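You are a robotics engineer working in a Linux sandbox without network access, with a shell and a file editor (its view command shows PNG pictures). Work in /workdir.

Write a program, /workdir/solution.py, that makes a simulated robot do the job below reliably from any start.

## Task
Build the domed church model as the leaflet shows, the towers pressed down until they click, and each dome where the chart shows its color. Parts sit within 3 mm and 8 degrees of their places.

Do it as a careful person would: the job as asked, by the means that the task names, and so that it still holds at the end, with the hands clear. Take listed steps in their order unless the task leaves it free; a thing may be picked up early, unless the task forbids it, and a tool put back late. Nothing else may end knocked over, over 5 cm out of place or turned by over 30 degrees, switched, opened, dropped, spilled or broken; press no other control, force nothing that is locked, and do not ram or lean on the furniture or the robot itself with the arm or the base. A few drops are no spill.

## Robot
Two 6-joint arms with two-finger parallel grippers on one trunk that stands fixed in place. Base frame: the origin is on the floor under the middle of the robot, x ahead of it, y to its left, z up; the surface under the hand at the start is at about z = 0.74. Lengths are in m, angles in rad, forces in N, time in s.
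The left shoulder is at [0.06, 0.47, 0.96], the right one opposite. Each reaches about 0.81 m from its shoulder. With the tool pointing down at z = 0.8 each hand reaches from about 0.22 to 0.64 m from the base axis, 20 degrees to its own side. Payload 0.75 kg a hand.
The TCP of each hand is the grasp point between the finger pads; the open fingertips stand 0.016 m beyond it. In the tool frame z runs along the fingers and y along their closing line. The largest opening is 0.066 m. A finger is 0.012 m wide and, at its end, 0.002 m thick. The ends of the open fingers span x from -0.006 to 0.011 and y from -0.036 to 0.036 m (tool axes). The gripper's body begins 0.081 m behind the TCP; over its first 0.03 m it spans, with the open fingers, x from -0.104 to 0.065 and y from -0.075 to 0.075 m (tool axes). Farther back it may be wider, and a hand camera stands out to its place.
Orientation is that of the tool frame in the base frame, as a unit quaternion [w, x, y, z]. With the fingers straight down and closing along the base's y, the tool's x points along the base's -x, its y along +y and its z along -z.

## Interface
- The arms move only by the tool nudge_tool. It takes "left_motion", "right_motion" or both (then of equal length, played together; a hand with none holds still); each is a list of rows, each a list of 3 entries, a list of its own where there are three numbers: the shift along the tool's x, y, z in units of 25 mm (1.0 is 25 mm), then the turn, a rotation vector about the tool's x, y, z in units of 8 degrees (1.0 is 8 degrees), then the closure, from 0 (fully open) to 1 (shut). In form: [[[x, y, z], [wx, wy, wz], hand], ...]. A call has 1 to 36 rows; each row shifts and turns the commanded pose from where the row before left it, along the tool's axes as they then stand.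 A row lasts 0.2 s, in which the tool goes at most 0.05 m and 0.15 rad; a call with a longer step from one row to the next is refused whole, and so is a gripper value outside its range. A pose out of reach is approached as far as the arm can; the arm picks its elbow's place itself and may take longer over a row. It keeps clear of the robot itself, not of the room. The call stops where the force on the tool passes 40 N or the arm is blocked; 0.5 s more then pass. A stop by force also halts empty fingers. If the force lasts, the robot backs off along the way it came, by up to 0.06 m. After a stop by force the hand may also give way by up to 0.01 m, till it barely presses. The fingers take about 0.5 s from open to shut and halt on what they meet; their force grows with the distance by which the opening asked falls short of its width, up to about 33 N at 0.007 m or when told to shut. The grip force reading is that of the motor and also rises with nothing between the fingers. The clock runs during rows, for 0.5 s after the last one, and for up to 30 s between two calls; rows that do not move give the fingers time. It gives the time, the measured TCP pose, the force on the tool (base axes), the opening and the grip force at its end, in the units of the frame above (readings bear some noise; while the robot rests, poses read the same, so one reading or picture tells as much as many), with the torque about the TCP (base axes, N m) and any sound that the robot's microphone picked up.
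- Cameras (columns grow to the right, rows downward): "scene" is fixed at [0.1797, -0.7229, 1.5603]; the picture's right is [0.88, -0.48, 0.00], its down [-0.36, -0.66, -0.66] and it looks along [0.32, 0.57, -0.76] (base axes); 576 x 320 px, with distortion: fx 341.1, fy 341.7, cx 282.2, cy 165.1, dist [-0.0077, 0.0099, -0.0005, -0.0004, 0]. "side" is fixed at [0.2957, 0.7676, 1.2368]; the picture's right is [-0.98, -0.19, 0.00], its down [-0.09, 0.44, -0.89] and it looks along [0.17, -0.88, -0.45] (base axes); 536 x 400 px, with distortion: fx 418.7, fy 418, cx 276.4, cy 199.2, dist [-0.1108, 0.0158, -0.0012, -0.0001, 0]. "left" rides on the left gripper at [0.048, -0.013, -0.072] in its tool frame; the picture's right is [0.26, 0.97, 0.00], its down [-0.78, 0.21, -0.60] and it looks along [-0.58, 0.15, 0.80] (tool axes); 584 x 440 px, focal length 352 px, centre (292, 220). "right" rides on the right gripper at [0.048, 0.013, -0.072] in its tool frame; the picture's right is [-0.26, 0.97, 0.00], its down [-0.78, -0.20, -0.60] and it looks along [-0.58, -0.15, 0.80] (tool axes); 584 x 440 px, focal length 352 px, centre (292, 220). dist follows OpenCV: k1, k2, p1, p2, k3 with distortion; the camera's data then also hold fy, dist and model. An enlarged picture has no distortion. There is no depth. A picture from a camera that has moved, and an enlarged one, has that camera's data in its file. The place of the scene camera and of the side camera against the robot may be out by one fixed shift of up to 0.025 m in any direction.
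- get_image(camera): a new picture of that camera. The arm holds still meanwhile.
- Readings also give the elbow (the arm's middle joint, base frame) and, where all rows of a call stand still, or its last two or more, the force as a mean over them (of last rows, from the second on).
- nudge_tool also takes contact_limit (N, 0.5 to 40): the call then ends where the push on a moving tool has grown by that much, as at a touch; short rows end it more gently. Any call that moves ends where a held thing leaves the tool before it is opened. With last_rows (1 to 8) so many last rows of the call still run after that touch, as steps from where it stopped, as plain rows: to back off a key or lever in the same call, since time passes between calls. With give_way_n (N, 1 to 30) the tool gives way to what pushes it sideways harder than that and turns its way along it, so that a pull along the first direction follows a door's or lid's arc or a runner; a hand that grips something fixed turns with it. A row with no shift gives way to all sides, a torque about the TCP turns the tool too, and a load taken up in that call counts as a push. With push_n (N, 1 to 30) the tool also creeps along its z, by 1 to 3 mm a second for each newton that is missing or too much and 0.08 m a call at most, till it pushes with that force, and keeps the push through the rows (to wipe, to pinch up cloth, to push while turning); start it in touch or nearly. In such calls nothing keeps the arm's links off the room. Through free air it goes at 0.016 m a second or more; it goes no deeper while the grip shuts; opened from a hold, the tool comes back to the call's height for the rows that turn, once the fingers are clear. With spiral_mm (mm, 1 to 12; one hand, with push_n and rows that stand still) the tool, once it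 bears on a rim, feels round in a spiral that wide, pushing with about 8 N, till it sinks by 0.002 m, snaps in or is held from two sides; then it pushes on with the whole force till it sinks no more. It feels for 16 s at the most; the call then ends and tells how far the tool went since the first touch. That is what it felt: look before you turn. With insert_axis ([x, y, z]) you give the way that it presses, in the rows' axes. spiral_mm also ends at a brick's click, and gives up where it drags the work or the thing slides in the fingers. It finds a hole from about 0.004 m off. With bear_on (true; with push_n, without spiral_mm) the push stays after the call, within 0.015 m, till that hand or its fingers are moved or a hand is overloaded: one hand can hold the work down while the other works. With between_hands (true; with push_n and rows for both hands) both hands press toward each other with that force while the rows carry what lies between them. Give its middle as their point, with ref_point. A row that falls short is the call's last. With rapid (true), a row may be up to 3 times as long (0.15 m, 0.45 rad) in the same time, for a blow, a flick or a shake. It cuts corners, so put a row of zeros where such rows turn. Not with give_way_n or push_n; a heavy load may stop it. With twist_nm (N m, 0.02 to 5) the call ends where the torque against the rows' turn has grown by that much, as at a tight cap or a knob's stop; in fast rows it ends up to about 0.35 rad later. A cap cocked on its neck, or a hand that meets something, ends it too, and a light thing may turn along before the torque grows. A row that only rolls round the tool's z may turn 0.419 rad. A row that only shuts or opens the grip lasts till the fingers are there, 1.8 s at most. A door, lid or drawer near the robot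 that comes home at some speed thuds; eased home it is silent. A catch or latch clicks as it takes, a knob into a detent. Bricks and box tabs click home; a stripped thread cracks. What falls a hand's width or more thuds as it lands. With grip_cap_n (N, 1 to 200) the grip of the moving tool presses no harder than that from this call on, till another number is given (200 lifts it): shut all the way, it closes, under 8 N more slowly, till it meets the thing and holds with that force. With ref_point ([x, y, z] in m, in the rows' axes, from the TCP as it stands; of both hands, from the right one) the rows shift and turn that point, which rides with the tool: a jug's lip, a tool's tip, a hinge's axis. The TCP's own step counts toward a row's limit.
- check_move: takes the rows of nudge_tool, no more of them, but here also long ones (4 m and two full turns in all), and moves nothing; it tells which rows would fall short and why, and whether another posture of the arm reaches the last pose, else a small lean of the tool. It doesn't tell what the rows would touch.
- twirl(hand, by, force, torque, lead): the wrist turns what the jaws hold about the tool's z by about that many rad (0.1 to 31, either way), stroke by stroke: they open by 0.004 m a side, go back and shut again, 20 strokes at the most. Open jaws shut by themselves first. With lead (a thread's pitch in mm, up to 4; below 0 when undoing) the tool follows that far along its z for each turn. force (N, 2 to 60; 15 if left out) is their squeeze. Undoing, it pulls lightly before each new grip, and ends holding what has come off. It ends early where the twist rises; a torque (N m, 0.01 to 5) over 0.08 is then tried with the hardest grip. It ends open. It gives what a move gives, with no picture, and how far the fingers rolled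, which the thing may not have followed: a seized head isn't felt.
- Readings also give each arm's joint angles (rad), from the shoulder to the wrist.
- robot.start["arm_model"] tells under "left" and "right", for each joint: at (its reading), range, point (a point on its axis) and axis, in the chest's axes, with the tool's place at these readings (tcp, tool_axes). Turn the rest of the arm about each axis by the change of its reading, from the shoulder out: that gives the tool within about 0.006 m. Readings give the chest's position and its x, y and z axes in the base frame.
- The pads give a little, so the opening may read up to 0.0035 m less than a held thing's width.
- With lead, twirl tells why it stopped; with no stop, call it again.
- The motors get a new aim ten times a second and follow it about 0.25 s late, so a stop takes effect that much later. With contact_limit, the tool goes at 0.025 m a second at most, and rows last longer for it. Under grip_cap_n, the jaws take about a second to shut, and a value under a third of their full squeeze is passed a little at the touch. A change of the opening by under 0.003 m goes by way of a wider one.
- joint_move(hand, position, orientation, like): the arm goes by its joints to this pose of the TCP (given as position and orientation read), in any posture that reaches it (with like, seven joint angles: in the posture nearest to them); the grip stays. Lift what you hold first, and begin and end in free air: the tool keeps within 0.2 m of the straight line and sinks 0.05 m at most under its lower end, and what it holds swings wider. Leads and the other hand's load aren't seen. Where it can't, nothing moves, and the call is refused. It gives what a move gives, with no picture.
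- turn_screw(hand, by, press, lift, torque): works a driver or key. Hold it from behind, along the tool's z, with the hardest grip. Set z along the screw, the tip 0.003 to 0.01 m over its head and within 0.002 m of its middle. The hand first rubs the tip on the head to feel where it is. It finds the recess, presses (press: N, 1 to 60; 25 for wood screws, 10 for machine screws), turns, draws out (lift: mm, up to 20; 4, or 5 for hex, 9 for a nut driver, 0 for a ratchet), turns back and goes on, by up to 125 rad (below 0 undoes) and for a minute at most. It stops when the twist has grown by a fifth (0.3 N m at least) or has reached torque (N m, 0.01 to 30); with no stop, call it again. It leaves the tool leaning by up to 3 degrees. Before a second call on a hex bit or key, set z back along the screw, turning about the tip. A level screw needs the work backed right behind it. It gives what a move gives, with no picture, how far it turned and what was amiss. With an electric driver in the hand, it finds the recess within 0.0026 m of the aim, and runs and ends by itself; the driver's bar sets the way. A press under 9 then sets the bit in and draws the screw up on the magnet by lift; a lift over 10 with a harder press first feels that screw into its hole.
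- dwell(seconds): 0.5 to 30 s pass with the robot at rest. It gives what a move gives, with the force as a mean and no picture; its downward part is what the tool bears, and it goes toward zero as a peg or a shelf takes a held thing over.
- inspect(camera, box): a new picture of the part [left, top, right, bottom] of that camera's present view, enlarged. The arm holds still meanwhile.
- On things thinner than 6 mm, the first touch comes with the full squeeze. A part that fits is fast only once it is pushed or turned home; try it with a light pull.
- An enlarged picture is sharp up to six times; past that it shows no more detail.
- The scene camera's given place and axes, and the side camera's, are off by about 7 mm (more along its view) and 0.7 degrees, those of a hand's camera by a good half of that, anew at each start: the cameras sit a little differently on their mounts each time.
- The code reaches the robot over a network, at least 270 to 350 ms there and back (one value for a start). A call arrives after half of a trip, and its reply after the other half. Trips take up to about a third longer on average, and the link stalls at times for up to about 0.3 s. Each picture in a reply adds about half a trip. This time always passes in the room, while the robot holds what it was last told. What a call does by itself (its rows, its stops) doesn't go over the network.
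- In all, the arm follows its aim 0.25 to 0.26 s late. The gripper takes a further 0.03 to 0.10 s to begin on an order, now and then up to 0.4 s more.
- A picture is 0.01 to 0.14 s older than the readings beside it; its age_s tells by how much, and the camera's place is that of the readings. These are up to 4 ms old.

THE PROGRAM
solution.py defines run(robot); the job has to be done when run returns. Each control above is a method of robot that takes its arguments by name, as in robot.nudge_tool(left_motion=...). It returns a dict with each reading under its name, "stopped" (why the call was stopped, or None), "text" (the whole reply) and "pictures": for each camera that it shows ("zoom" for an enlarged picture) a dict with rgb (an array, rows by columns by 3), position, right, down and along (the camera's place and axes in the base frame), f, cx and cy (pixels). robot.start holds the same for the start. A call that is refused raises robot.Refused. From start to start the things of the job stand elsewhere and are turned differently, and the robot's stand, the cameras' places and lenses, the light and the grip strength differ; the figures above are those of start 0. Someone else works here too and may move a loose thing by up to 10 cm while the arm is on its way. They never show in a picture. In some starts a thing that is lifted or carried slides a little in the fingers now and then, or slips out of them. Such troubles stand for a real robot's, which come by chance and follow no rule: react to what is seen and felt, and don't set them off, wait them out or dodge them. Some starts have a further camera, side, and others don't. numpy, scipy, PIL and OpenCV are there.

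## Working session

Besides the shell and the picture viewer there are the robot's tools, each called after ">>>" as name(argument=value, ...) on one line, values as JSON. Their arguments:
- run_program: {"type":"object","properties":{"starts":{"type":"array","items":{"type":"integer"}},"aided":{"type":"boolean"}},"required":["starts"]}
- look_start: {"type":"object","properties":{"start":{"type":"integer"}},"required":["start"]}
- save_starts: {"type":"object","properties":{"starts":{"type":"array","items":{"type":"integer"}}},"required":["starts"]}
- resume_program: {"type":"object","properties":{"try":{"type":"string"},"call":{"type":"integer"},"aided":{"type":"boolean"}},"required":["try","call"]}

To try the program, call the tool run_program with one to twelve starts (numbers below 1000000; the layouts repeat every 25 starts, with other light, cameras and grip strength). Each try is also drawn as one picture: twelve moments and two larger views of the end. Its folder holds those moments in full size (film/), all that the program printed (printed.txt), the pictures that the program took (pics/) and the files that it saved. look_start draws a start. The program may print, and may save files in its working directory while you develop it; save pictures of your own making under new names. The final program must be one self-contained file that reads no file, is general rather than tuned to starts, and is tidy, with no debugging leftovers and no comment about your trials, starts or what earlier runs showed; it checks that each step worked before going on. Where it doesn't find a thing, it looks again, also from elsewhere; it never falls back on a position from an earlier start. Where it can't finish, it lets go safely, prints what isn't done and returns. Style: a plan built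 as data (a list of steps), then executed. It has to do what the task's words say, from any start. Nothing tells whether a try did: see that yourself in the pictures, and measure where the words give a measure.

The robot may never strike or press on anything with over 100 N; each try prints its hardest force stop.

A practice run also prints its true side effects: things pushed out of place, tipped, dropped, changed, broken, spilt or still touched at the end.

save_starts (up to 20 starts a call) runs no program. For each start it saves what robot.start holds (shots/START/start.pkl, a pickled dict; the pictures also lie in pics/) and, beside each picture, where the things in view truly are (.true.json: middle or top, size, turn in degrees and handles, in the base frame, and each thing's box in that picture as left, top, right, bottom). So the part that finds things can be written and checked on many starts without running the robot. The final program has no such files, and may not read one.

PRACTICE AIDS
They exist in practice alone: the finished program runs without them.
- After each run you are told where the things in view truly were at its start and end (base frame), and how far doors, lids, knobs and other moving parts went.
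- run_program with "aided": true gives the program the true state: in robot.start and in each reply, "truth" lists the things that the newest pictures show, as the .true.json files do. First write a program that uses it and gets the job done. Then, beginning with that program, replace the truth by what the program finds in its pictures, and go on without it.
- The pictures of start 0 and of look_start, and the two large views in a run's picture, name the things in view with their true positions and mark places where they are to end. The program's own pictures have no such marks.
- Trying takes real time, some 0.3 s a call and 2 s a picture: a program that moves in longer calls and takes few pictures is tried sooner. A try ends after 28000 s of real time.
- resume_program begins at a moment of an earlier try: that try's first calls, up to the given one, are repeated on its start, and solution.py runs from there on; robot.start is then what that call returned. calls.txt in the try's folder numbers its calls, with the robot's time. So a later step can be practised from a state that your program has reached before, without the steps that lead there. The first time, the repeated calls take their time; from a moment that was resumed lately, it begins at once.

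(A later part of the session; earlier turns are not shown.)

```bash
cd /workdir; ls; ls src dev; wc -l src/*; cat dev/build.sh; ls runs | tail -20
```

```text
dev
pics
runs
shots
solution.py
src
src_old1
start0
dev:
assign.pkl
base0.py
base_p.pkl
build.sh
cal_009_start0.pkl
cal_009_start5.pkl
cals.pkl
dome_p.pkl
finger_p.pkl
lib.py
lib2.py
mont.py
partobs.py
plot.py
scenes.pkl
see.py
shapes.py
short.py
t_g.py
t_h.py
t_h2.py
t_h3.py
t_k.py
t_p1.py
t_p2.py
t_q.py
t_q2.py
t_reach.py
t_rev.py
t_s1.py
t_s2.py
t_s3.py
t_shapes.py
t_shapes2.py
t_tr.py
t_x13.py
tower_p.pkl
trace.py
x1.py
x10.py
x11.py
x12.py
x13.py
x2.py
x3.py
x4.py
x5.py
x6.py
x7.py
x8.py
x9.py
xarm.py

src:
00_head.py
10_solids.py
20_shapes.py
30_vision.py
40_kinematics.py
50_arm.py
60_survey.py
65_scene.py
70_moves.py
80_build.py
   98 src/00_head.py
   97 src/10_solids.py
  104 src/20_shapes.py
  215 src/30_vision.py
  193 src/40_kinematics.py
  182 src/50_arm.py
  216 src/60_survey.py
  124 src/65_scene.py
  194 src/70_moves.py
  337 src/80_build.py
 1760 total
#!/bin/bash
# usage: dev/build.sh extra files...
cd /workdir; cat src/*.py "$@" > solution.py; python -c "import ast;ast.parse(open('solution.py').read())"
021_start3
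022_start3
023_start3
023_start4
024_start3
025_start1
025_start15
025_start2
025_start3
025_start5
025_start7
026_start3
026_start5
027_start3
027_start5
028_start3
028_start5
029_start5
030_start3
030_start5
```

```bash
cd /workdir; cat src/00_head.py src/10_solids.py src/20_shapes.py
```

```text
"""Builds the domed church model with two arms, guided by the hand cameras.

The parts are found and measured by drawing their known shapes into the camera's
view and moving the drawing until its edges lie on those of the picture.
"""
import functools
import itertools
import re
from collections import Counter, namedtuple

import cv2
import numpy as np
from scipy.linalg import block_diag
from scipy.ndimage import maximum_filter1d, minimum_filter1d
from scipy.optimize import linear_sum_assignment
from scipy.spatial import ConvexHull
from scipy.spatial.transform import Rotation

cv2.setNumThreads(1)

MM = 0.001
DEG = np.pi / 180
UP = np.array([0.0, 0.0, 1.0])
TABLE_Z = 0.74
TABLE_RGB = np.array([180.0, 165.0, 140.0])

# Colours, relative to the table's
CREAM, DARK, BLACK = np.array([[1.27, 1.31, 1.35], [0.26, 0.26, 0.28], [0.2, 0.2, 0.22]])
RED, GREEN, GREY = np.array([[1.0, 0.4, 0.36], [0.43, 0.72, 0.68], [0.82, 0.88, 1.0]])
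ORANGE, GOLD = np.array([[1.2, 0.68, 0.38], [1.0, 0.8, 0.3]])


# ---------------------------------------------------------------------------
# Poses (4 x 4 matrices)
# ---------------------------------------------------------------------------

def rot(vector):
    return cv2.Rodrigues(np.array(vector, float))[0]


def rot_vector(matrix):
    return Rotation.from_matrix(matrix[:3, :3]).as_rotvec()


def pose(position=(0, 0, 0), rotation=None):
    result = np.eye(4)
    result[:3, 3] = position
    if rotation is not None:
        result[:3, :3] = rotation
    return result


def upright(position, yaw=0.0):
    return pose(position, rot(UP * yaw))


def inverse(frame):
    return pose(-frame[:3, :3].T @ frame[:3, 3], frame[:3, :3].T)


def carry(frame, points):
    return np.asarray(points) @ frame[:3, :3].T + frame[:3, 3]


def shifted(frame, offset):
    return pose(frame[:3, 3] + offset, frame[:3, :3])


def nudged(frame, twist):
    """The frame shifted by twist[:3] and turned about its origin by twist[3:]."""
    return pose(frame[:3, 3] + twist[:3], rot(twist[3:]) @ frame[:3, :3])


def twist_between(start, end):
    return np.r_[end[:3, 3] - start[:3, 3], rot_vector(end[:3, :3] @ start[:3, :3].T)]


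def yaw_of(frame):
    return np.arctan2(frame[1, 0], frame[0, 0])


def tilt_of(frame):
    return np.arccos(np.clip(frame[2, 2], -1, 1))


def wrap(angle, period=2 * np.pi):
    return (angle + period / 2) % period - period / 2


def unit(vector):
    return vector / max(np.linalg.norm(vector), 1e-12)


def spread(shift, turn):
    """Covariance of a twist from the standard deviations of its shift and turn."""
    return np.diag(np.r_[np.broadcast_to(shift, 3), np.broadcast_to(turn, 3)] ** 2.0)


# ---------------------------------------------------------------------------
# Solids that can be drawn by casting rays (sizes in mm)
# ---------------------------------------------------------------------------

class Block:
    """A convex solid: the hull of its corners."""

    def __init__(self, corners, paint):
        self.corners = np.array(corners, float)
        self.paint = paint
        planes = np.unique(ConvexHull(self.corners).equations.round(5), axis=0)
        self.normals, self.offsets = planes[:, :3].astype(np.float32), planes[:, 3]

    def hit(self, origin, rays):
        slope = self.normals @ rays.T.astype(np.float32)
        slope[slope == 0] = 1e-9
        reach = -(self.normals @ origin + self.offsets).astype(np.float32)[:, None] / slope
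        entering = np.where(slope < 0, reach, -np.inf)
        depth = entering.max(0)
        met = np.flatnonzero((depth > 0) & (depth < np.where(slope > 0, reach, np.inf).min(0)))
        return met, depth[met], self.normals[entering[:, met].argmax(0)]


class Turned:
    """A solid turned about an upright axis, from its outline of (z, radius) points."""

    def __init__(self, outline, paint, at=(0, 0)):
        z, radius = np.array(outline, float).T
        z, radius = np.r_[z[0] - 0.02, z, z[-1] + 0.02], np.r_[0, radius, 0]
        self.low, self.high = z[:-1, None], z[1:, None]
        self.slope = (np.diff(radius) / np.diff(z))[:, None]
        self.waist = radius[:-1, None] - self.slope * self.low
        self.at, self.paint, self.smooth = np.r_[at, 0.0], paint, len(outline) > 5
        self.corners = self.at + np.vstack([ring(radius.max(), z[0]), ring(radius.max(), z[-1])])

    def hit(self, origin, rays):
        x, y, z = origin - self.at
        level = rays[:, 0] ** 2 + rays[:, 1] ** 2
        radius, growth = self.waist + self.slope * z, self.slope * rays[:, 2]
        a = level - growth ** 2
        b = x * rays[:, 0] + y * rays[:, 1] - radius * growth
        square = b * b - a * (x * x + y * y - radius ** 2)
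        reach = (-b - np.sqrt(np.abs(square))) / np.where(a == 0, 1e-12, a)
        height = z + reach * rays[:, 2]
        reach[(square < 0) | (height < self.low) | (height > self.high) | (reach < 0)] = np.inf
        depth = reach.min(0)
        met = np.flatnonzero(np.isfinite(depth))
        outward = np.array([x, y]) + depth[met, None] * rays[met, :2]
        outward /= np.linalg.norm(outward, axis=1, keepdims=True) + 1e-9
        slope = self.slope[reach[:, met].argmin(0), 0]
        if self.smooth:
            slope = np.interp(z + depth[met] * rays[met, 2], (self.low + self.high)[1:-1, 0] / 2,
                              self.slope[1:-1, 0])
        normals = np.c_[outward, -slope]
        return met, depth[met], normals / np.linalg.norm(normals, axis=1, keepdims=True)


def ring(apothem, z):
    """The corners of an octagon whose flats face along the axes."""
    angle = (np.arange(8) + 0.5) * np.pi / 4
    radius = apothem / np.cos(np.pi / 8)
    return np.c_[radius * np.cos(angle), radius * np.sin(angle), np.full(8, z)]


def octagon(levels, paint):
    return Block(np.vstack([ring(apothem, z) for z, apothem in levels]), paint)


def box(xs, ys, zs, paint):
    return Block(list(itertools.product(xs, ys, zs)), paint)


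def peg(radius, foot, top, at=(0, 0)):
    return Turned([(foot, radius), (top - 0.9, radius), (top, radius - 0.8)], CREAM, at)


def across_flat(points):
    """How far points lie sideways from the middle of their eighth of the circle."""
    angle = wrap(np.arctan2(points[:, 1], points[:, 0]), np.pi / 4)
    return np.hypot(points[:, 0], points[:, 1]) * np.sin(angle)


def wall(ground, trim, half_width, frame, windows, bands=(), across=across_flat):
    """A paint with framed, arched windows (sill, top) and bands (foot, top) of trim."""
    def paint(points):
        side, z = np.abs(across(points)), points[:, 2]
        colour = np.tile(ground, (len(points), 1))
        for foot, top in bands:
            colour[(z > foot) & (z < top)] = trim
        for sill, top in windows:
            outside = np.hypot(side, np.maximum(z - top + half_width, 0)) - half_width
            colour[(outside < frame) & (z > sill - frame * 0.6)] = trim
            colour[(outside < 0) & (z > sill)] = DARK
        return colour
    return paint


# ---------------------------------------------------------------------------
# The kit (sizes in mm; colours relative to the table's)
# ---------------------------------------------------------------------------

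DECK_MIDDLE, DECK_TOP, PLAZA_TOP, PEG_PITCH = np.array([17.5, 8.5]), 34.0, 14.0, 70.0
TREE_SPOT = np.array([-104.5, -91.5])


def base_solids():
    """The base; its steps face -y."""
    x, y = DECK_MIDDLE

    def across(points):
        off = points[:, :2] - DECK_MIDDLE
        return wrap(np.where(np.abs(off[:, 0]) > np.abs(off[:, 1]), off[:, 1], off[:, 0]) + 7.92, 15.83)

    solids = [box((-127.5, 127.5), (-116.5, 116.5), (0, PLAZA_TOP), GREY),
              box((x - 94.6, x + 94.6), (y - 94.6, y + 94.6), (PLAZA_TOP, 31.1),
                  wall(RED * 0.7, CREAM * 0.7, 2.9, 1.2, [(18, 28)], across=across)),
              box((x - 97, x + 97), (y - 97, y + 97), (31.1, DECK_TOP), GREEN),
              peg(3.25, PLAZA_TOP, PLAZA_TOP + 12, TREE_SPOT)]
    for step in range(4):
        solids.append(box((x - 26, x + 26), (y - 121.6 + 6.75 * step, y - 94.6),
                          (PLAZA_TOP, PLAZA_TOP + 4.3 * (step + 1)), CREAM * 0.95))
    for spot in itertools.product((-1, 0, 1), repeat=2):
        radius = (8.75, 6.25, 4.25)[np.abs(spot).sum()]
        solids.append(peg(radius, DECK_TOP, DECK_TOP + 12, DECK_MIDDLE + PEG_PITCH * np.array(spot)))
    return solids


def tower_solids(apothem, eaves, roof, peg_radius, paint, trim):
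    solids = [octagon([(0, apothem), (eaves - 2.5, apothem)], paint),
              octagon([(eaves - 2.5, apothem + 0.8), (eaves, apothem + 0.8)], trim),
              octagon([(eaves, apothem), (roof, apothem * 0.73)], GREEN),
              peg(peg_radius, roof, roof + 9)]
    gable = np.array([(apothem - np.sin(t) - depth, 0.37 * apothem * np.cos(t), eaves + 6.2 * np.sin(t))
                      for t in np.linspace(0, np.pi, 5) for depth in (0, 2)])
    return solids + [Block(gable @ rot(UP * side * np.pi / 4).T, trim) for side in range(8)]


def dome_solids(radius, height, drum, colour):
    shares = np.array([(0, 0.67), (0.08, 0.84), (0.18, 0.96), (0.3, 1), (0.42, 0.96), (0.54, 0.8),
                       (0.66, 0.56), (0.8, 0.28), (1, 0.04)])
    bulb = shares * (height - 23, radius) + (13.3, 0)
    finial = np.array([(-10, 0.9), (-8.7, 2.1), (-7.5, 2.45), (-6.3, 2.1), (-5, 1.1), (0, 0.5)])
    windows = wall(CREAM * 0.85, RED * 0.8, 0.145 * drum, 0.9, [(3.8, 10.2)], [(1.8, 2.8)])
    return [Turned([(0, drum), (13.3, drum)], windows), Turned(bulb, np.array(colour)),
            Turned(finial + (height, 0), GOLD)]


def spire_solids():
    def tent(points):
        rib = np.abs(across_flat(points)) > np.hypot(*points[:, :2].T) * np.sin(np.pi / 8) - 0.55
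        return np.where(rib[:, None], CREAM * 0.95, RED * 0.9)

    return [octagon([(0, 14.3), (15.4, 14.3)], wall(CREAM * 0.9, RED, 2.6, 1.1, [(3.1, 10.5)], [(0.6, 1.7)])),
            octagon([(15.4, 14.3), (55.5, 7.2)], tent), octagon([(55.5, 7.9), (57.5, 7.9)], CREAM),
            peg(3.25, 57.5, 67)]


def tree_solids():
    crown = [(9, 8), (12, 13.5), (16, 15.6), (21, 16.5), (27, 16.3), (33, 14.4), (38, 11), (42, 6.5), (44, 2)]
    return [Turned([(0, 11.6), (3, 11.6), (4, 6.3), (9, 6.3)], np.array([0.36, 0.29, 0.27])),
            Turned(crown, np.array([0.33, 0.52, 0.42]))]


def finger_solids(opening):
    """Both fingers in the tool's axes."""
    tip = [(x, y, 17.5) for x in (-2.1, 8.0) for y in (0.26, 1.9)]
    root = [(x, y, -60) for x in (-29.6, 23.7) for y in (7.9, 35.8)]
    corners = np.array(tip + root) + (0, opening / 2 / MM, 0)
    return [Block(corners * (1, side, 1), BLACK) for side in (-1, 1)]


# seat: where the next part rests; grip: height and width at which the fingers hold it;
# sided: it is eight-sided, not round; slant: how its axis rises when it lies on its side (degrees)
Kind = namedtuple("Kind", "solids radius height seat grip_height grip_width sided slant")

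SHORT_WALL = wall(CREAM * 0.95, RED, 2.2, 1.3, [(8, 27)], [(2.7, 4)])
TALL_WALL = wall(RED, CREAM * 0.95, 2.7, 1.4, [(9, 24), (35.5, 50.5)], [(3, 4.6), (31, 32.6)])
CENTRAL_WALL = wall(ORANGE, CREAM * 0.95, 3.1, 1.6, [(8, 20), (31, 43), (54, 66)],
                    [(2.8, 4.8), (25.2, 27.2), (47.6, 49.6)])
SMALL_DOMES = {"pink": (1.25, 0.85, 1.05), "purple": (0.7, 0.5, 0.95),
               "teal": (0.35, 0.85, 0.92), "yellow": (1.3, 1.1, 0.4)}
LARGE_DOMES = {"orange": (1.0, 0.68, 0.36), "blue": (0.5, 0.65, 1.1),
               "green": (0.6, 0.82, 0.4), "red": (1.1, 0.6, 0.58)}

BASE = base_solids()
KINDS = {
    "short tower": Kind(tower_solids(14.3, 38, 46, 3.4, SHORT_WALL, RED), 16.3, 55, 46, 26, 28.6, True, 1),
    "tall tower": Kind(tower_solids(17.1, 58.5, 67.5, 4.9, TALL_WALL, CREAM * 0.95),
                       19.4, 76.5, 67.5, 44, 34.2, True, 1),
    "central tower": Kind(tower_solids(20.3, 76, 85, 6.6, CENTRAL_WALL, CREAM * 0.95),
                          22.8, 94, 85, 62, 40.6, True, 1),
    "tent spire": Kind(spire_solids(), 15.5, 67, 57.5, 10, 28.6, True, -7),
    "tree": Kind(tree_solids(), 16.5, 44, None, 23, 32, False, 12),
    "gold dome": Kind(dome_solids(11.4, 46, 7.4, GOLD), 11.5, 46, None, 20, 23, False, 12),
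    **{f"{name} dome": Kind(dome_solids(14.3, 52, 9.5, colour), 14.5, 52, None, 22, 29, False, 12)
       for name, colour in SMALL_DOMES.items()},
    **{f"{name} dome": Kind(dome_solids(18.1, 60, 12, colour), 18, 60, None, 24, 36, False, 12)
       for name, colour in LARGE_DOMES.items()},
}
```

```bash
cd /workdir; cat src/30_vision.py src/40_kinematics.py
```

```text
# ---------------------------------------------------------------------------
# Drawing things into a camera's view, and fitting them to its picture
# ---------------------------------------------------------------------------

Drawing = namedtuple("Drawing", "colour owner depth")
Edges = namedtuple("Edges", "points normals profiles owner")
Fit = namedtuple("Fit", "frame covariance score seen")

CHANNELS = np.array([[0.22, 0.26, 0.12], [0.7, -0.7, 0], [0.3, 0.3, -0.6]], np.float32)
PROFILE = 3


class Lens:
    """A pinhole camera; pixel centres have whole coordinates."""

    def __init__(self, f, cx, cy, width, height):
        self.f, self.centre, self.size = f, np.array([cx, cy]), np.array([width, height])

    def project(self, points):
        points = np.asarray(points)
        return points[..., :2] / np.maximum(points[..., 2:], 1e-4) * self.f + self.centre

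    def rays(self, pixels):
        flat = (np.asarray(pixels, float) - self.centre) / self.f
        return np.concatenate([flat, np.ones(flat.shape[:-1] + (1,))], -1)

    def window(self, points, margin=0):
        """The part of the picture (low and high corner) that holds these points."""
        if points[:, 2].max() < 0.01:
            return np.zeros(2, int), np.zeros(2, int)
        pixels = self.project(points)
        low = np.clip(np.floor(pixels.min(0)) - margin, 0, self.size)
        high = np.clip(np.ceil(pixels.max(0)) + 1 + margin, 0, self.size)
        return low.astype(int), high.astype(int)

    def cropped(self, low, high):
        return Lens(self.f, *(self.centre - low), *(high - low))

    def reduced(self, factor):
        return Lens(self.f / factor, *((self.centre + 0.5) / factor - 0.5), *(self.size // factor))


def draw(lens, things, up):
    """Draws (solids, frame) pairs, placed in the camera's axes, in front of the table."""
    width, height = lens.size
    colour = np.ones((height, width, 3), np.float32)
    owner = np.full((height, width), -1)
    depth = np.full((height, width), np.inf)
    all_rays = lens.rays(np.stack(np.meshgrid(np.arange(width), np.arange(height)), -1))
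    for index, (solids, frame) in enumerate(things):
        origin, light = inverse(frame)[:3, 3] / MM, up @ frame[:3, :3]
        for solid in solids:
            low, high = lens.window(carry(frame, solid.corners * MM))
            if (high <= low).any():
                continue
            rays = all_rays[low[1]:high[1], low[0]:high[0]].reshape(-1, 3) @ frame[:3, :3]
            met, reach, normals = solid.hit(origin, rays)
            rows, columns = np.divmod(met, high[0] - low[0])
            nearer = reach * MM < depth[rows + low[1], columns + low[0]]
            pixels = rows[nearer] + low[1], columns[nearer] + low[0]
            paint = solid.paint
            if callable(paint):
                paint = paint(origin + reach[nearer, None] * rays[met[nearer]])
            colour[pixels] = paint * (0.7 + 0.3 * normals[nearer] @ light)[:, None]
            owner[pixels], depth[pixels] = index, reach[nearer] * MM
    return Drawing(colour, owner, depth)


def features(colour, blur):
    return cv2.GaussianBlur(colour, (0, 0), blur) @ CHANNELS.T


def profiles(image, pixels, normals, reach):
    """The image's slope along lines across edges, `reach` pixels to either side."""
    steps = np.arange(-reach - 1, reach + 2)[None, :, None]
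    where = (pixels[:, None] + steps * normals[:, None]).astype(np.float32)
    values = cv2.remap(image, where, None, cv2.INTER_LINEAR, borderMode=cv2.BORDER_REPLICATE)
    return values[:, 2:] - values[:, :-2]


def find_edges(lens, drawing, wanted, most=900):
    """Points on the drawn edges that belong to the wanted things."""
    image = features(drawing.colour, 1.0)
    dx, dy = (cv2.Scharr(image, -1, *order) / 32 for order in ((1, 0), (0, 1)))
    xx, xy, yy = (cv2.GaussianBlur((a * b).sum(2), (0, 0), 0.8)
                  for a, b in ((dx, dx), (dx, dy), (dy, dy)))
    strength = np.sqrt((dx * dx + dy * dy).sum(2))
    straight = np.hypot(xx - yy, 2 * xy) > 0.7 * (xx + yy)
    rows, columns = np.nonzero((strength > 0.022) & straight)
    angle = 0.5 * np.arctan2(2 * xy[rows, columns], (xx - yy)[rows, columns])
    normals, pixels = np.c_[np.cos(angle), np.sin(angle)], np.c_[columns, rows]
    keep = ((pixels >= 3) & (pixels < lens.size - 3)).all(1)
    normals, pixels = normals[keep], pixels[keep]

    def beside(values, step):
        x, y = np.rint(pixels + step * normals).astype(int).T
        return values[y, x]

    depths = np.array([beside(drawing.depth, step) for step in (0, -1.4, 1.4)])
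    owners = np.array([beside(drawing.owner, step) for step in (0, -1.4, 1.4)])
    front = np.where(depths[0] < depths.min(0) * 1.03, 0, depths.argmin(0)), np.arange(len(pixels))
    ridge = beside(strength, 0) >= np.maximum(beside(strength, -1), beside(strength, 1))
    keep = np.flatnonzero(ridge & np.isin(owners[front], wanted))
    if len(keep) > most:
        keep = np.random.default_rng(0).choice(keep, most, replace=False)
    if len(keep) < 8:
        return None
    points = lens.rays(pixels[keep]) * depths[front][keep, None]
    shapes = profiles(image, pixels[keep], normals[keep], PROFILE)
    return Edges(points, normals[keep], shapes, owners[front][keep])


def match_edges(lens, image, edges, reach):
    """For each edge, the three likeliest shifts across it, with their likeness."""
    pixels = lens.project(edges.points)
    seen = profiles(image, pixels, edges.normals, PROFILE + reach + 1)
    seen = np.lib.stride_tricks.sliding_window_view(seen, 2 * PROFILE + 1, axis=1)
    product = np.einsum("nkcs,nsc->nk", seen, edges.profiles)
    own, other = (edges.profiles ** 2).sum((1, 2))[:, None], (seen ** 2).sum((2, 3))
    likeness = product / np.sqrt(own * (other + 0.08 * own))
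    before, middle, after = likeness[:, :-2], likeness[:, 1:-1], likeness[:, 2:]
    peaks = np.where((middle >= before) & (middle > after), middle, 0)
    best = np.argsort(-peaks, axis=1)[:, :3]
    before, middle, after = (np.take_along_axis(product[:, k:], best, 1) for k in range(3))
    fraction = np.clip(0.5 * (after - before) / np.maximum(2 * middle - before - after, 1e-6), -1, 1)
    return best - reach + fraction, np.take_along_axis(peaks, best, 1)


def edge_jacobian(lens, edges, pivot):
    """How far each edge moves across itself under a twist about the pivot."""
    points, normals = edges.points, edges.normals
    pull = np.c_[normals, -(normals * points[:, :2]).sum(1) / points[:, 2]] * lens.f / points[:, 2:]
    return np.c_[pull, np.cross(points - pivot, pull)]


def settle_edges(jacobian, shifts, likeness, noise, information, expected, reach):
    """The twist that lays most edges on a match, by ever narrower weighting."""
    twist, trust = np.zeros(len(expected)), np.clip((likeness - 0.45) / 0.45, 0, 1) ** 2
    for width in np.r_[np.geomspace(reach * 0.7, 0.9, 7), 0.9, 0.9]:
        closeness = trust * np.exp(-0.5 * ((shifts - (jacobian @ twist)[:, None]) / width) ** 2)
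        share = closeness / (closeness.sum(1, keepdims=True) + 0.3)
        weight = jacobian.T / noise ** 2
        total = (weight * share.sum(1)) @ jacobian + information
        twist = np.linalg.solve(total, weight @ (share * shifts).sum(1) + information @ expected)
    return twist, total, closeness.max(1)


class View:
    """A picture, coloured so that the table is white, with the camera's supposed pose."""

    def __init__(self, colour, lens, frame, foreground=()):
        self.colour, self.lens, self.frame = colour, lens, frame
        self.foreground = list(foreground)
        self.levels, self.hidden = {}, None

    def in_axes(self, things):
        """Things placed in the room, in the camera's axes."""
        return [(solids, inverse(self.frame) @ place) for solids, place in things]

    def hide(self, things):
        """From now on, what lies behind these things or the fingers counts as out of sight."""
        covered = np.uint8(draw(self.lens.reduced(4), self.in_axes(things) + self.foreground, UP).owner >= 0)
        self.hidden = cv2.resize(cv2.dilate(covered, np.ones((3, 3))), tuple(self.lens.size))

    def sample(self, image, points):
        """The image's values at a grid of points in the room, and which points are in sight."""
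        if self.hidden is None:
            self.hide([])
        pixels = self.lens.project(carry(inverse(self.frame), points)).astype(np.float32)
        hidden = cv2.remap(self.hidden, pixels, None, cv2.INTER_NEAREST, borderValue=1)
        return cv2.remap(image, pixels, None, cv2.INTER_LINEAR), hidden == 0

    def level(self, factor):
        if factor not in self.levels:
            lens = self.lens.reduced(factor)
            width, height = lens.size * factor
            small = cv2.resize(self.colour[:height, :width], tuple(lens.size),
                               interpolation=cv2.INTER_AREA)
            self.levels[factor] = lens, features(small, 0.8)
        return self.levels[factor]

    def sketch(self, factor, movers, others, margin):
        """Draws the things (in the camera's axes) around the movers; gives lens, corner, drawing."""
        lens = self.level(factor)[0]
        corners = np.vstack([carry(frame, solid.corners * MM)
                             for solids, frame in movers for solid in solids])
        low, high = lens.window(corners, margin)
        if (high - low < 2 * margin).any():
            return None
        lens = lens.cropped(low, high)
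        return lens, low, draw(lens, movers + others + self.foreground, self.frame[2, :3])

    def fit(self, group, frame, covariance, others=(), levels=(4, 2, 1), reach=6, start=None):
        """Fits the pose of a rigid group of things; all is in the camera's axes."""
        prior, information = frame, np.linalg.inv(covariance)
        frame = prior if start is None else start
        result = Fit(frame, covariance, 0.0, 0)
        for factor in levels:
            movers = [(solids, frame @ place) for solids, place in group]
            sketch = self.sketch(factor, movers, list(others), 8)
            edges = sketch and find_edges(sketch[0], sketch[2], range(len(group)))
            if not edges:
                continue
            lens, image = self.level(factor)
            shifts, likeness = match_edges(lens, image, edges, reach)
            noise = np.hypot(0.4, 0.2 * MM * lens.f / edges.points[:, 2])
            twist, total, matched = settle_edges(
                edge_jacobian(lens, edges, frame[:3, 3]), shifts, likeness,
                noise * np.sqrt(max(1, len(noise) / 60)), information,
                twist_between(frame, prior), reach)
            frame = nudged(frame, twist)
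            result = Fit(frame, np.linalg.inv(total), matched.mean(), len(matched))
        return result


# ---------------------------------------------------------------------------
# The arms' geometry, and what the pictures tell about their hidden errors
# ---------------------------------------------------------------------------

HANDS = ("left", "right")
SIDE = {"left": 1, "right": -1}
SHOULDER = {hand: np.array([0.06, 0.47 * SIDE[hand], 0.96]) for hand in HANDS}
UPPER_ARM = np.array([0.05955, 0.0, 0.3])
FOREARM, WRIST_TO_TCP, ARM_LENGTH = 0.3, 0.1997, 0.6035
JOINT_AXES = np.array([[0, 0, 1], [0, 1, 0], [0, 1, 0], [0, 0, 1], [0, 1, 0], [0, 0, 1]], float)
JOINT_LOW = np.array([-3.0, -1.7, 0.42, -2.9, 0.12, -2.95])
JOINT_HIGH = np.array([3.0, 1.16, 2.85, 2.9, 2.1, 2.95])
FINGERS_DOWN = np.diag([-1.0, 1.0, -1.0])


def forward(hand, joints):
    """The tool's pose, and each joint's axis and a point on it."""
    rotation, point, axes, points = np.eye(3), SHOULDER[hand], [], []
    links = (None, UPPER_ARM, UP * FOREARM, None, None, UP * WRIST_TO_TCP)
    for axis, angle, link in zip(JOINT_AXES, joints, links):
        axes.append(rotation @ axis)
        points.append(point)
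        rotation = rotation @ rot(axis * angle)
        if link is not None:
            point = point + rotation @ link
    return pose(point, rotation), np.array(axes), np.array(points)


def shoulder_to_wrist(hand, tools):
    return tools[..., :3, 3] - tools[..., :3, 2] * WRIST_TO_TCP - SHOULDER[hand]


def within_length(hand, tool):
    """The pose, leaned just enough to bring the wrist within the arm's length."""
    wrist = shoulder_to_wrist(hand, tool)
    excess, axis = max(np.linalg.norm(wrist) - ARM_LENGTH, 0), np.cross(tool[:3, 2], unit(wrist))
    return nudged(tool, np.r_[0, 0, 0, axis * excess / (WRIST_TO_TCP * (axis @ axis + 0.01))])


def joints_for(hand, tools):
    """The joint angles (elbow up) for tool poses; not numbers beyond the arm's length."""
    x, y, z = shoulder_to_wrist(hand, tools).T
    upper, crook = np.linalg.norm(UPPER_ARM), np.arctan2(UPPER_ARM[0], UPPER_ARM[2])
    cosine = (x * x + y * y + z * z - upper ** 2 - FOREARM ** 2) / (2 * upper * FOREARM)
    bend, waist = np.arccos(np.where(np.abs(cosine) < 1, cosine, np.nan)), np.arctan2(y, x)
    rise = np.arctan2(np.hypot(x, y), z) - np.arctan2(FOREARM * np.sin(bend), upper + FOREARM * cosine)
    axes = np.stack([arm_direction(waist, rise + bend + np.pi / 2),
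                     arm_direction(waist + np.pi / 2, 0 * waist + np.pi / 2),
                     arm_direction(waist, rise + bend)], -2)
    rest = axes @ tools[..., :3, :3]
    return np.stack([waist, rise - crook, bend + crook, np.arctan2(rest[..., 1, 2], rest[..., 0, 2]),
                     np.arccos(np.clip(rest[..., 2, 2], -1, 1)),
                     np.arctan2(rest[..., 2, 1], -rest[..., 2, 0])], -1)


def arm_direction(waist, pitch):
    return np.stack([np.cos(waist) * np.sin(pitch), np.sin(waist) * np.sin(pitch), np.cos(pitch)], -1)


def leeway(joints):
    """How far the joints are from their limits (rad); negative out of reach."""
    return np.nan_to_num(np.minimum(joints - JOINT_LOW, JOINT_HIGH - joints), nan=-1).min(-1)


def read_joints(reply, hand):
    signs = np.array([-SIDE[hand], 1, 1, -SIDE[hand], 1, -SIDE[hand]])
    return np.delete(reply[hand + "_joint angles"], 2) * signs


def read_tool(reply, hand):
    w, x, y, z = reply[hand + "_orientation"]
    return pose(reply[hand + "_position"], Rotation.from_quat([x, y, z, w]).as_matrix())


def read_camera(picture):
    axes = np.array([picture["right"], picture["down"], picture["along"]]).T
    return pose(picture["position"], Rotation.from_matrix(axes).as_matrix())


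def lever(offset):
    """Takes a twist about one point to the same twist about a point `offset` away."""
    result = np.eye(6)
    result[:3, 3:] = np.cross(offset, np.eye(3))
    return result


def turned_axes(rotation):
    return np.kron(np.eye(2), rotation)


Sighting = namedtuple("Sighting", "hand joints fit stand")


class Calibration:
    """Each arm's joint offsets, camera mount and footing, fitted to sightings of things.

    The things stand upright on the table; their poses (stands) are fitted along.
    """

    def __init__(self, start):
        self.mount = {hand: inverse(read_tool(start, hand)) @ read_camera(start["pictures"][hand])
                      for hand in HANDS}
        self.jaws = {hand: np.eye(4) for hand in HANDS}
        self.mount_prior = {hand: (self.mount[hand], spread(5 * MM, 0.5 * DEG)) for hand in HANDS}
        self.offsets = {hand: np.zeros(6) for hand in HANDS}
        self.footing = {hand: pose(SHOULDER[hand]) for hand in HANDS}
        self.sightings, self.stands = [], []
        self.covariance = None

    def root(self, hand):
        return self.footing[hand] @ pose(-SHOULDER[hand])

    def true_tool(self, hand, joints):
        return self.root(hand) @ forward(hand, joints + self.offsets[hand])[0] @ self.jaws[hand]

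    def camera(self, hand, joints):
        return self.true_tool(hand, joints) @ self.mount[hand]

    def jacobian(self, hand, joints):
        """The tool's twist for each joint's turn."""
        tool, axes, points = forward(hand, joints + self.offsets[hand])
        return np.c_[np.cross(axes, tool[:3, 3] - points), axes].T

    def joints_for(self, hand, tools):
        """The joint readings at which the tool truly has these poses."""
        tools = inverse(self.root(hand)) @ tools @ inverse(self.jaws[hand])
        return joints_for(hand, tools) - self.offsets[hand]

    def within_reach(self, hand, tool, inward=0.0):
        """The pose, drawn towards the shoulder by at least `inward`, and as far as the arm needs."""
        direction = unit((SHOULDER[hand] - tool[:3, 3]) * (1, 1, 0))
        tools = np.tile(tool, (120, 1, 1))
        tools[:, :3, 3] += np.outer(inward + 0.002 * np.arange(120), direction)
        return tools[np.argmax(leeway(self.joints_for(hand, tools)) >= 0)]

    def add(self, stand, fits):
        """Takes in one thing's (view, fit) pairs."""
        for view, fit in fits:
            spin = wrap(yaw_of(stand) - yaw_of(view.frame @ fit.frame))
            if len(self.stands):
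                axis = fit.frame[:3, 2]
                fit = fit._replace(frame=fit.frame @ upright(np.zeros(3), spin),
                                   covariance=fit.covariance + np.outer(*[np.r_[0, 0, 0, axis]] * 2))
            self.sightings.append(Sighting(view.hand, view.joints, fit, len(self.stands)))
        self.stands.append(stand)

    def linearised(self, sighting):
        """A sighting's misfit, and how the unknowns change it."""
        hand, stand = sighting.hand, self.stands[sighting.stand]
        tool = self.true_tool(hand, sighting.joints)
        camera, spot = tool @ self.mount[hand], stand[:3, 3]
        _, axes, points = forward(hand, sighting.joints + self.offsets[hand])
        rows = np.zeros((6, 6 + len(self.stands), 6))
        first = 3 * HANDS.index(hand)
        rows[:, first] = -np.c_[np.cross(axes, spot - points), axes].T
        rows[:, first + 1] = -lever(spot - camera[:3, 3]) @ turned_axes(tool[:3, :3])
        rows[:, first + 2] = -lever(spot - SHOULDER[hand])
        rows[:, 6 + sighting.stand] = np.eye(6)
        misfit = twist_between(inverse(camera) @ stand, sighting.fit.frame)
        return misfit, turned_axes(camera[:3, :3].T) @ rows.reshape(6, -1)

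    def priors(self):
        """(covariance, pull) for each block of six unknowns."""
        for hand in HANDS:
            mount, covariance = self.mount_prior[hand]
            yield np.diag([0.025, 0.012, 0.012, 0.04, 0.04, 0.03]) ** 2, -self.offsets[hand]
            yield covariance, twist_between(self.mount[hand], mount)
            yield (spread(2 * MM, [0.004, 0.004, 0.0001]),
                   twist_between(self.footing[hand], pose(SHOULDER[hand])))
        for stand in self.stands:
            level = upright(np.r_[stand[:2, 3], TABLE_Z], yaw_of(stand))
            yield spread([1, 1, 0.2 * MM], [0.0005, 0.0005, 1]), twist_between(stand, level)

    def solve(self, rounds=3):
        for _ in range(rounds):
            blocks = [(np.linalg.inv(covariance), pull) for covariance, pull in self.priors()]
            total = block_diag(*[information for information, _ in blocks])
            pull = np.concatenate([information @ pull for information, pull in blocks])
            for sighting in self.sightings:
                misfit, rows = self.linearised(sighting)
                weight = np.linalg.inv(sighting.fit.covariance + spread(0.3 * MM, 0.08 * DEG))
                weight /= np.sqrt(1 + misfit @ weight @ misfit / 12)
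                total += rows.T @ weight @ rows
                pull += rows.T @ weight @ misfit
            self.covariance = np.linalg.inv(total)
            steps = (self.covariance @ pull).reshape(-1, 6)
            for hand, (offsets, mount, footing) in zip(HANDS, steps[:6].reshape(2, 3, 6)):
                self.offsets[hand] = self.offsets[hand] + offsets
                self.mount[hand] = nudged(self.mount[hand], mount)
                self.footing[hand] = nudged(self.footing[hand], footing)
            self.stands = [nudged(stand, step) for stand, step in zip(self.stands, steps[6:])]
```

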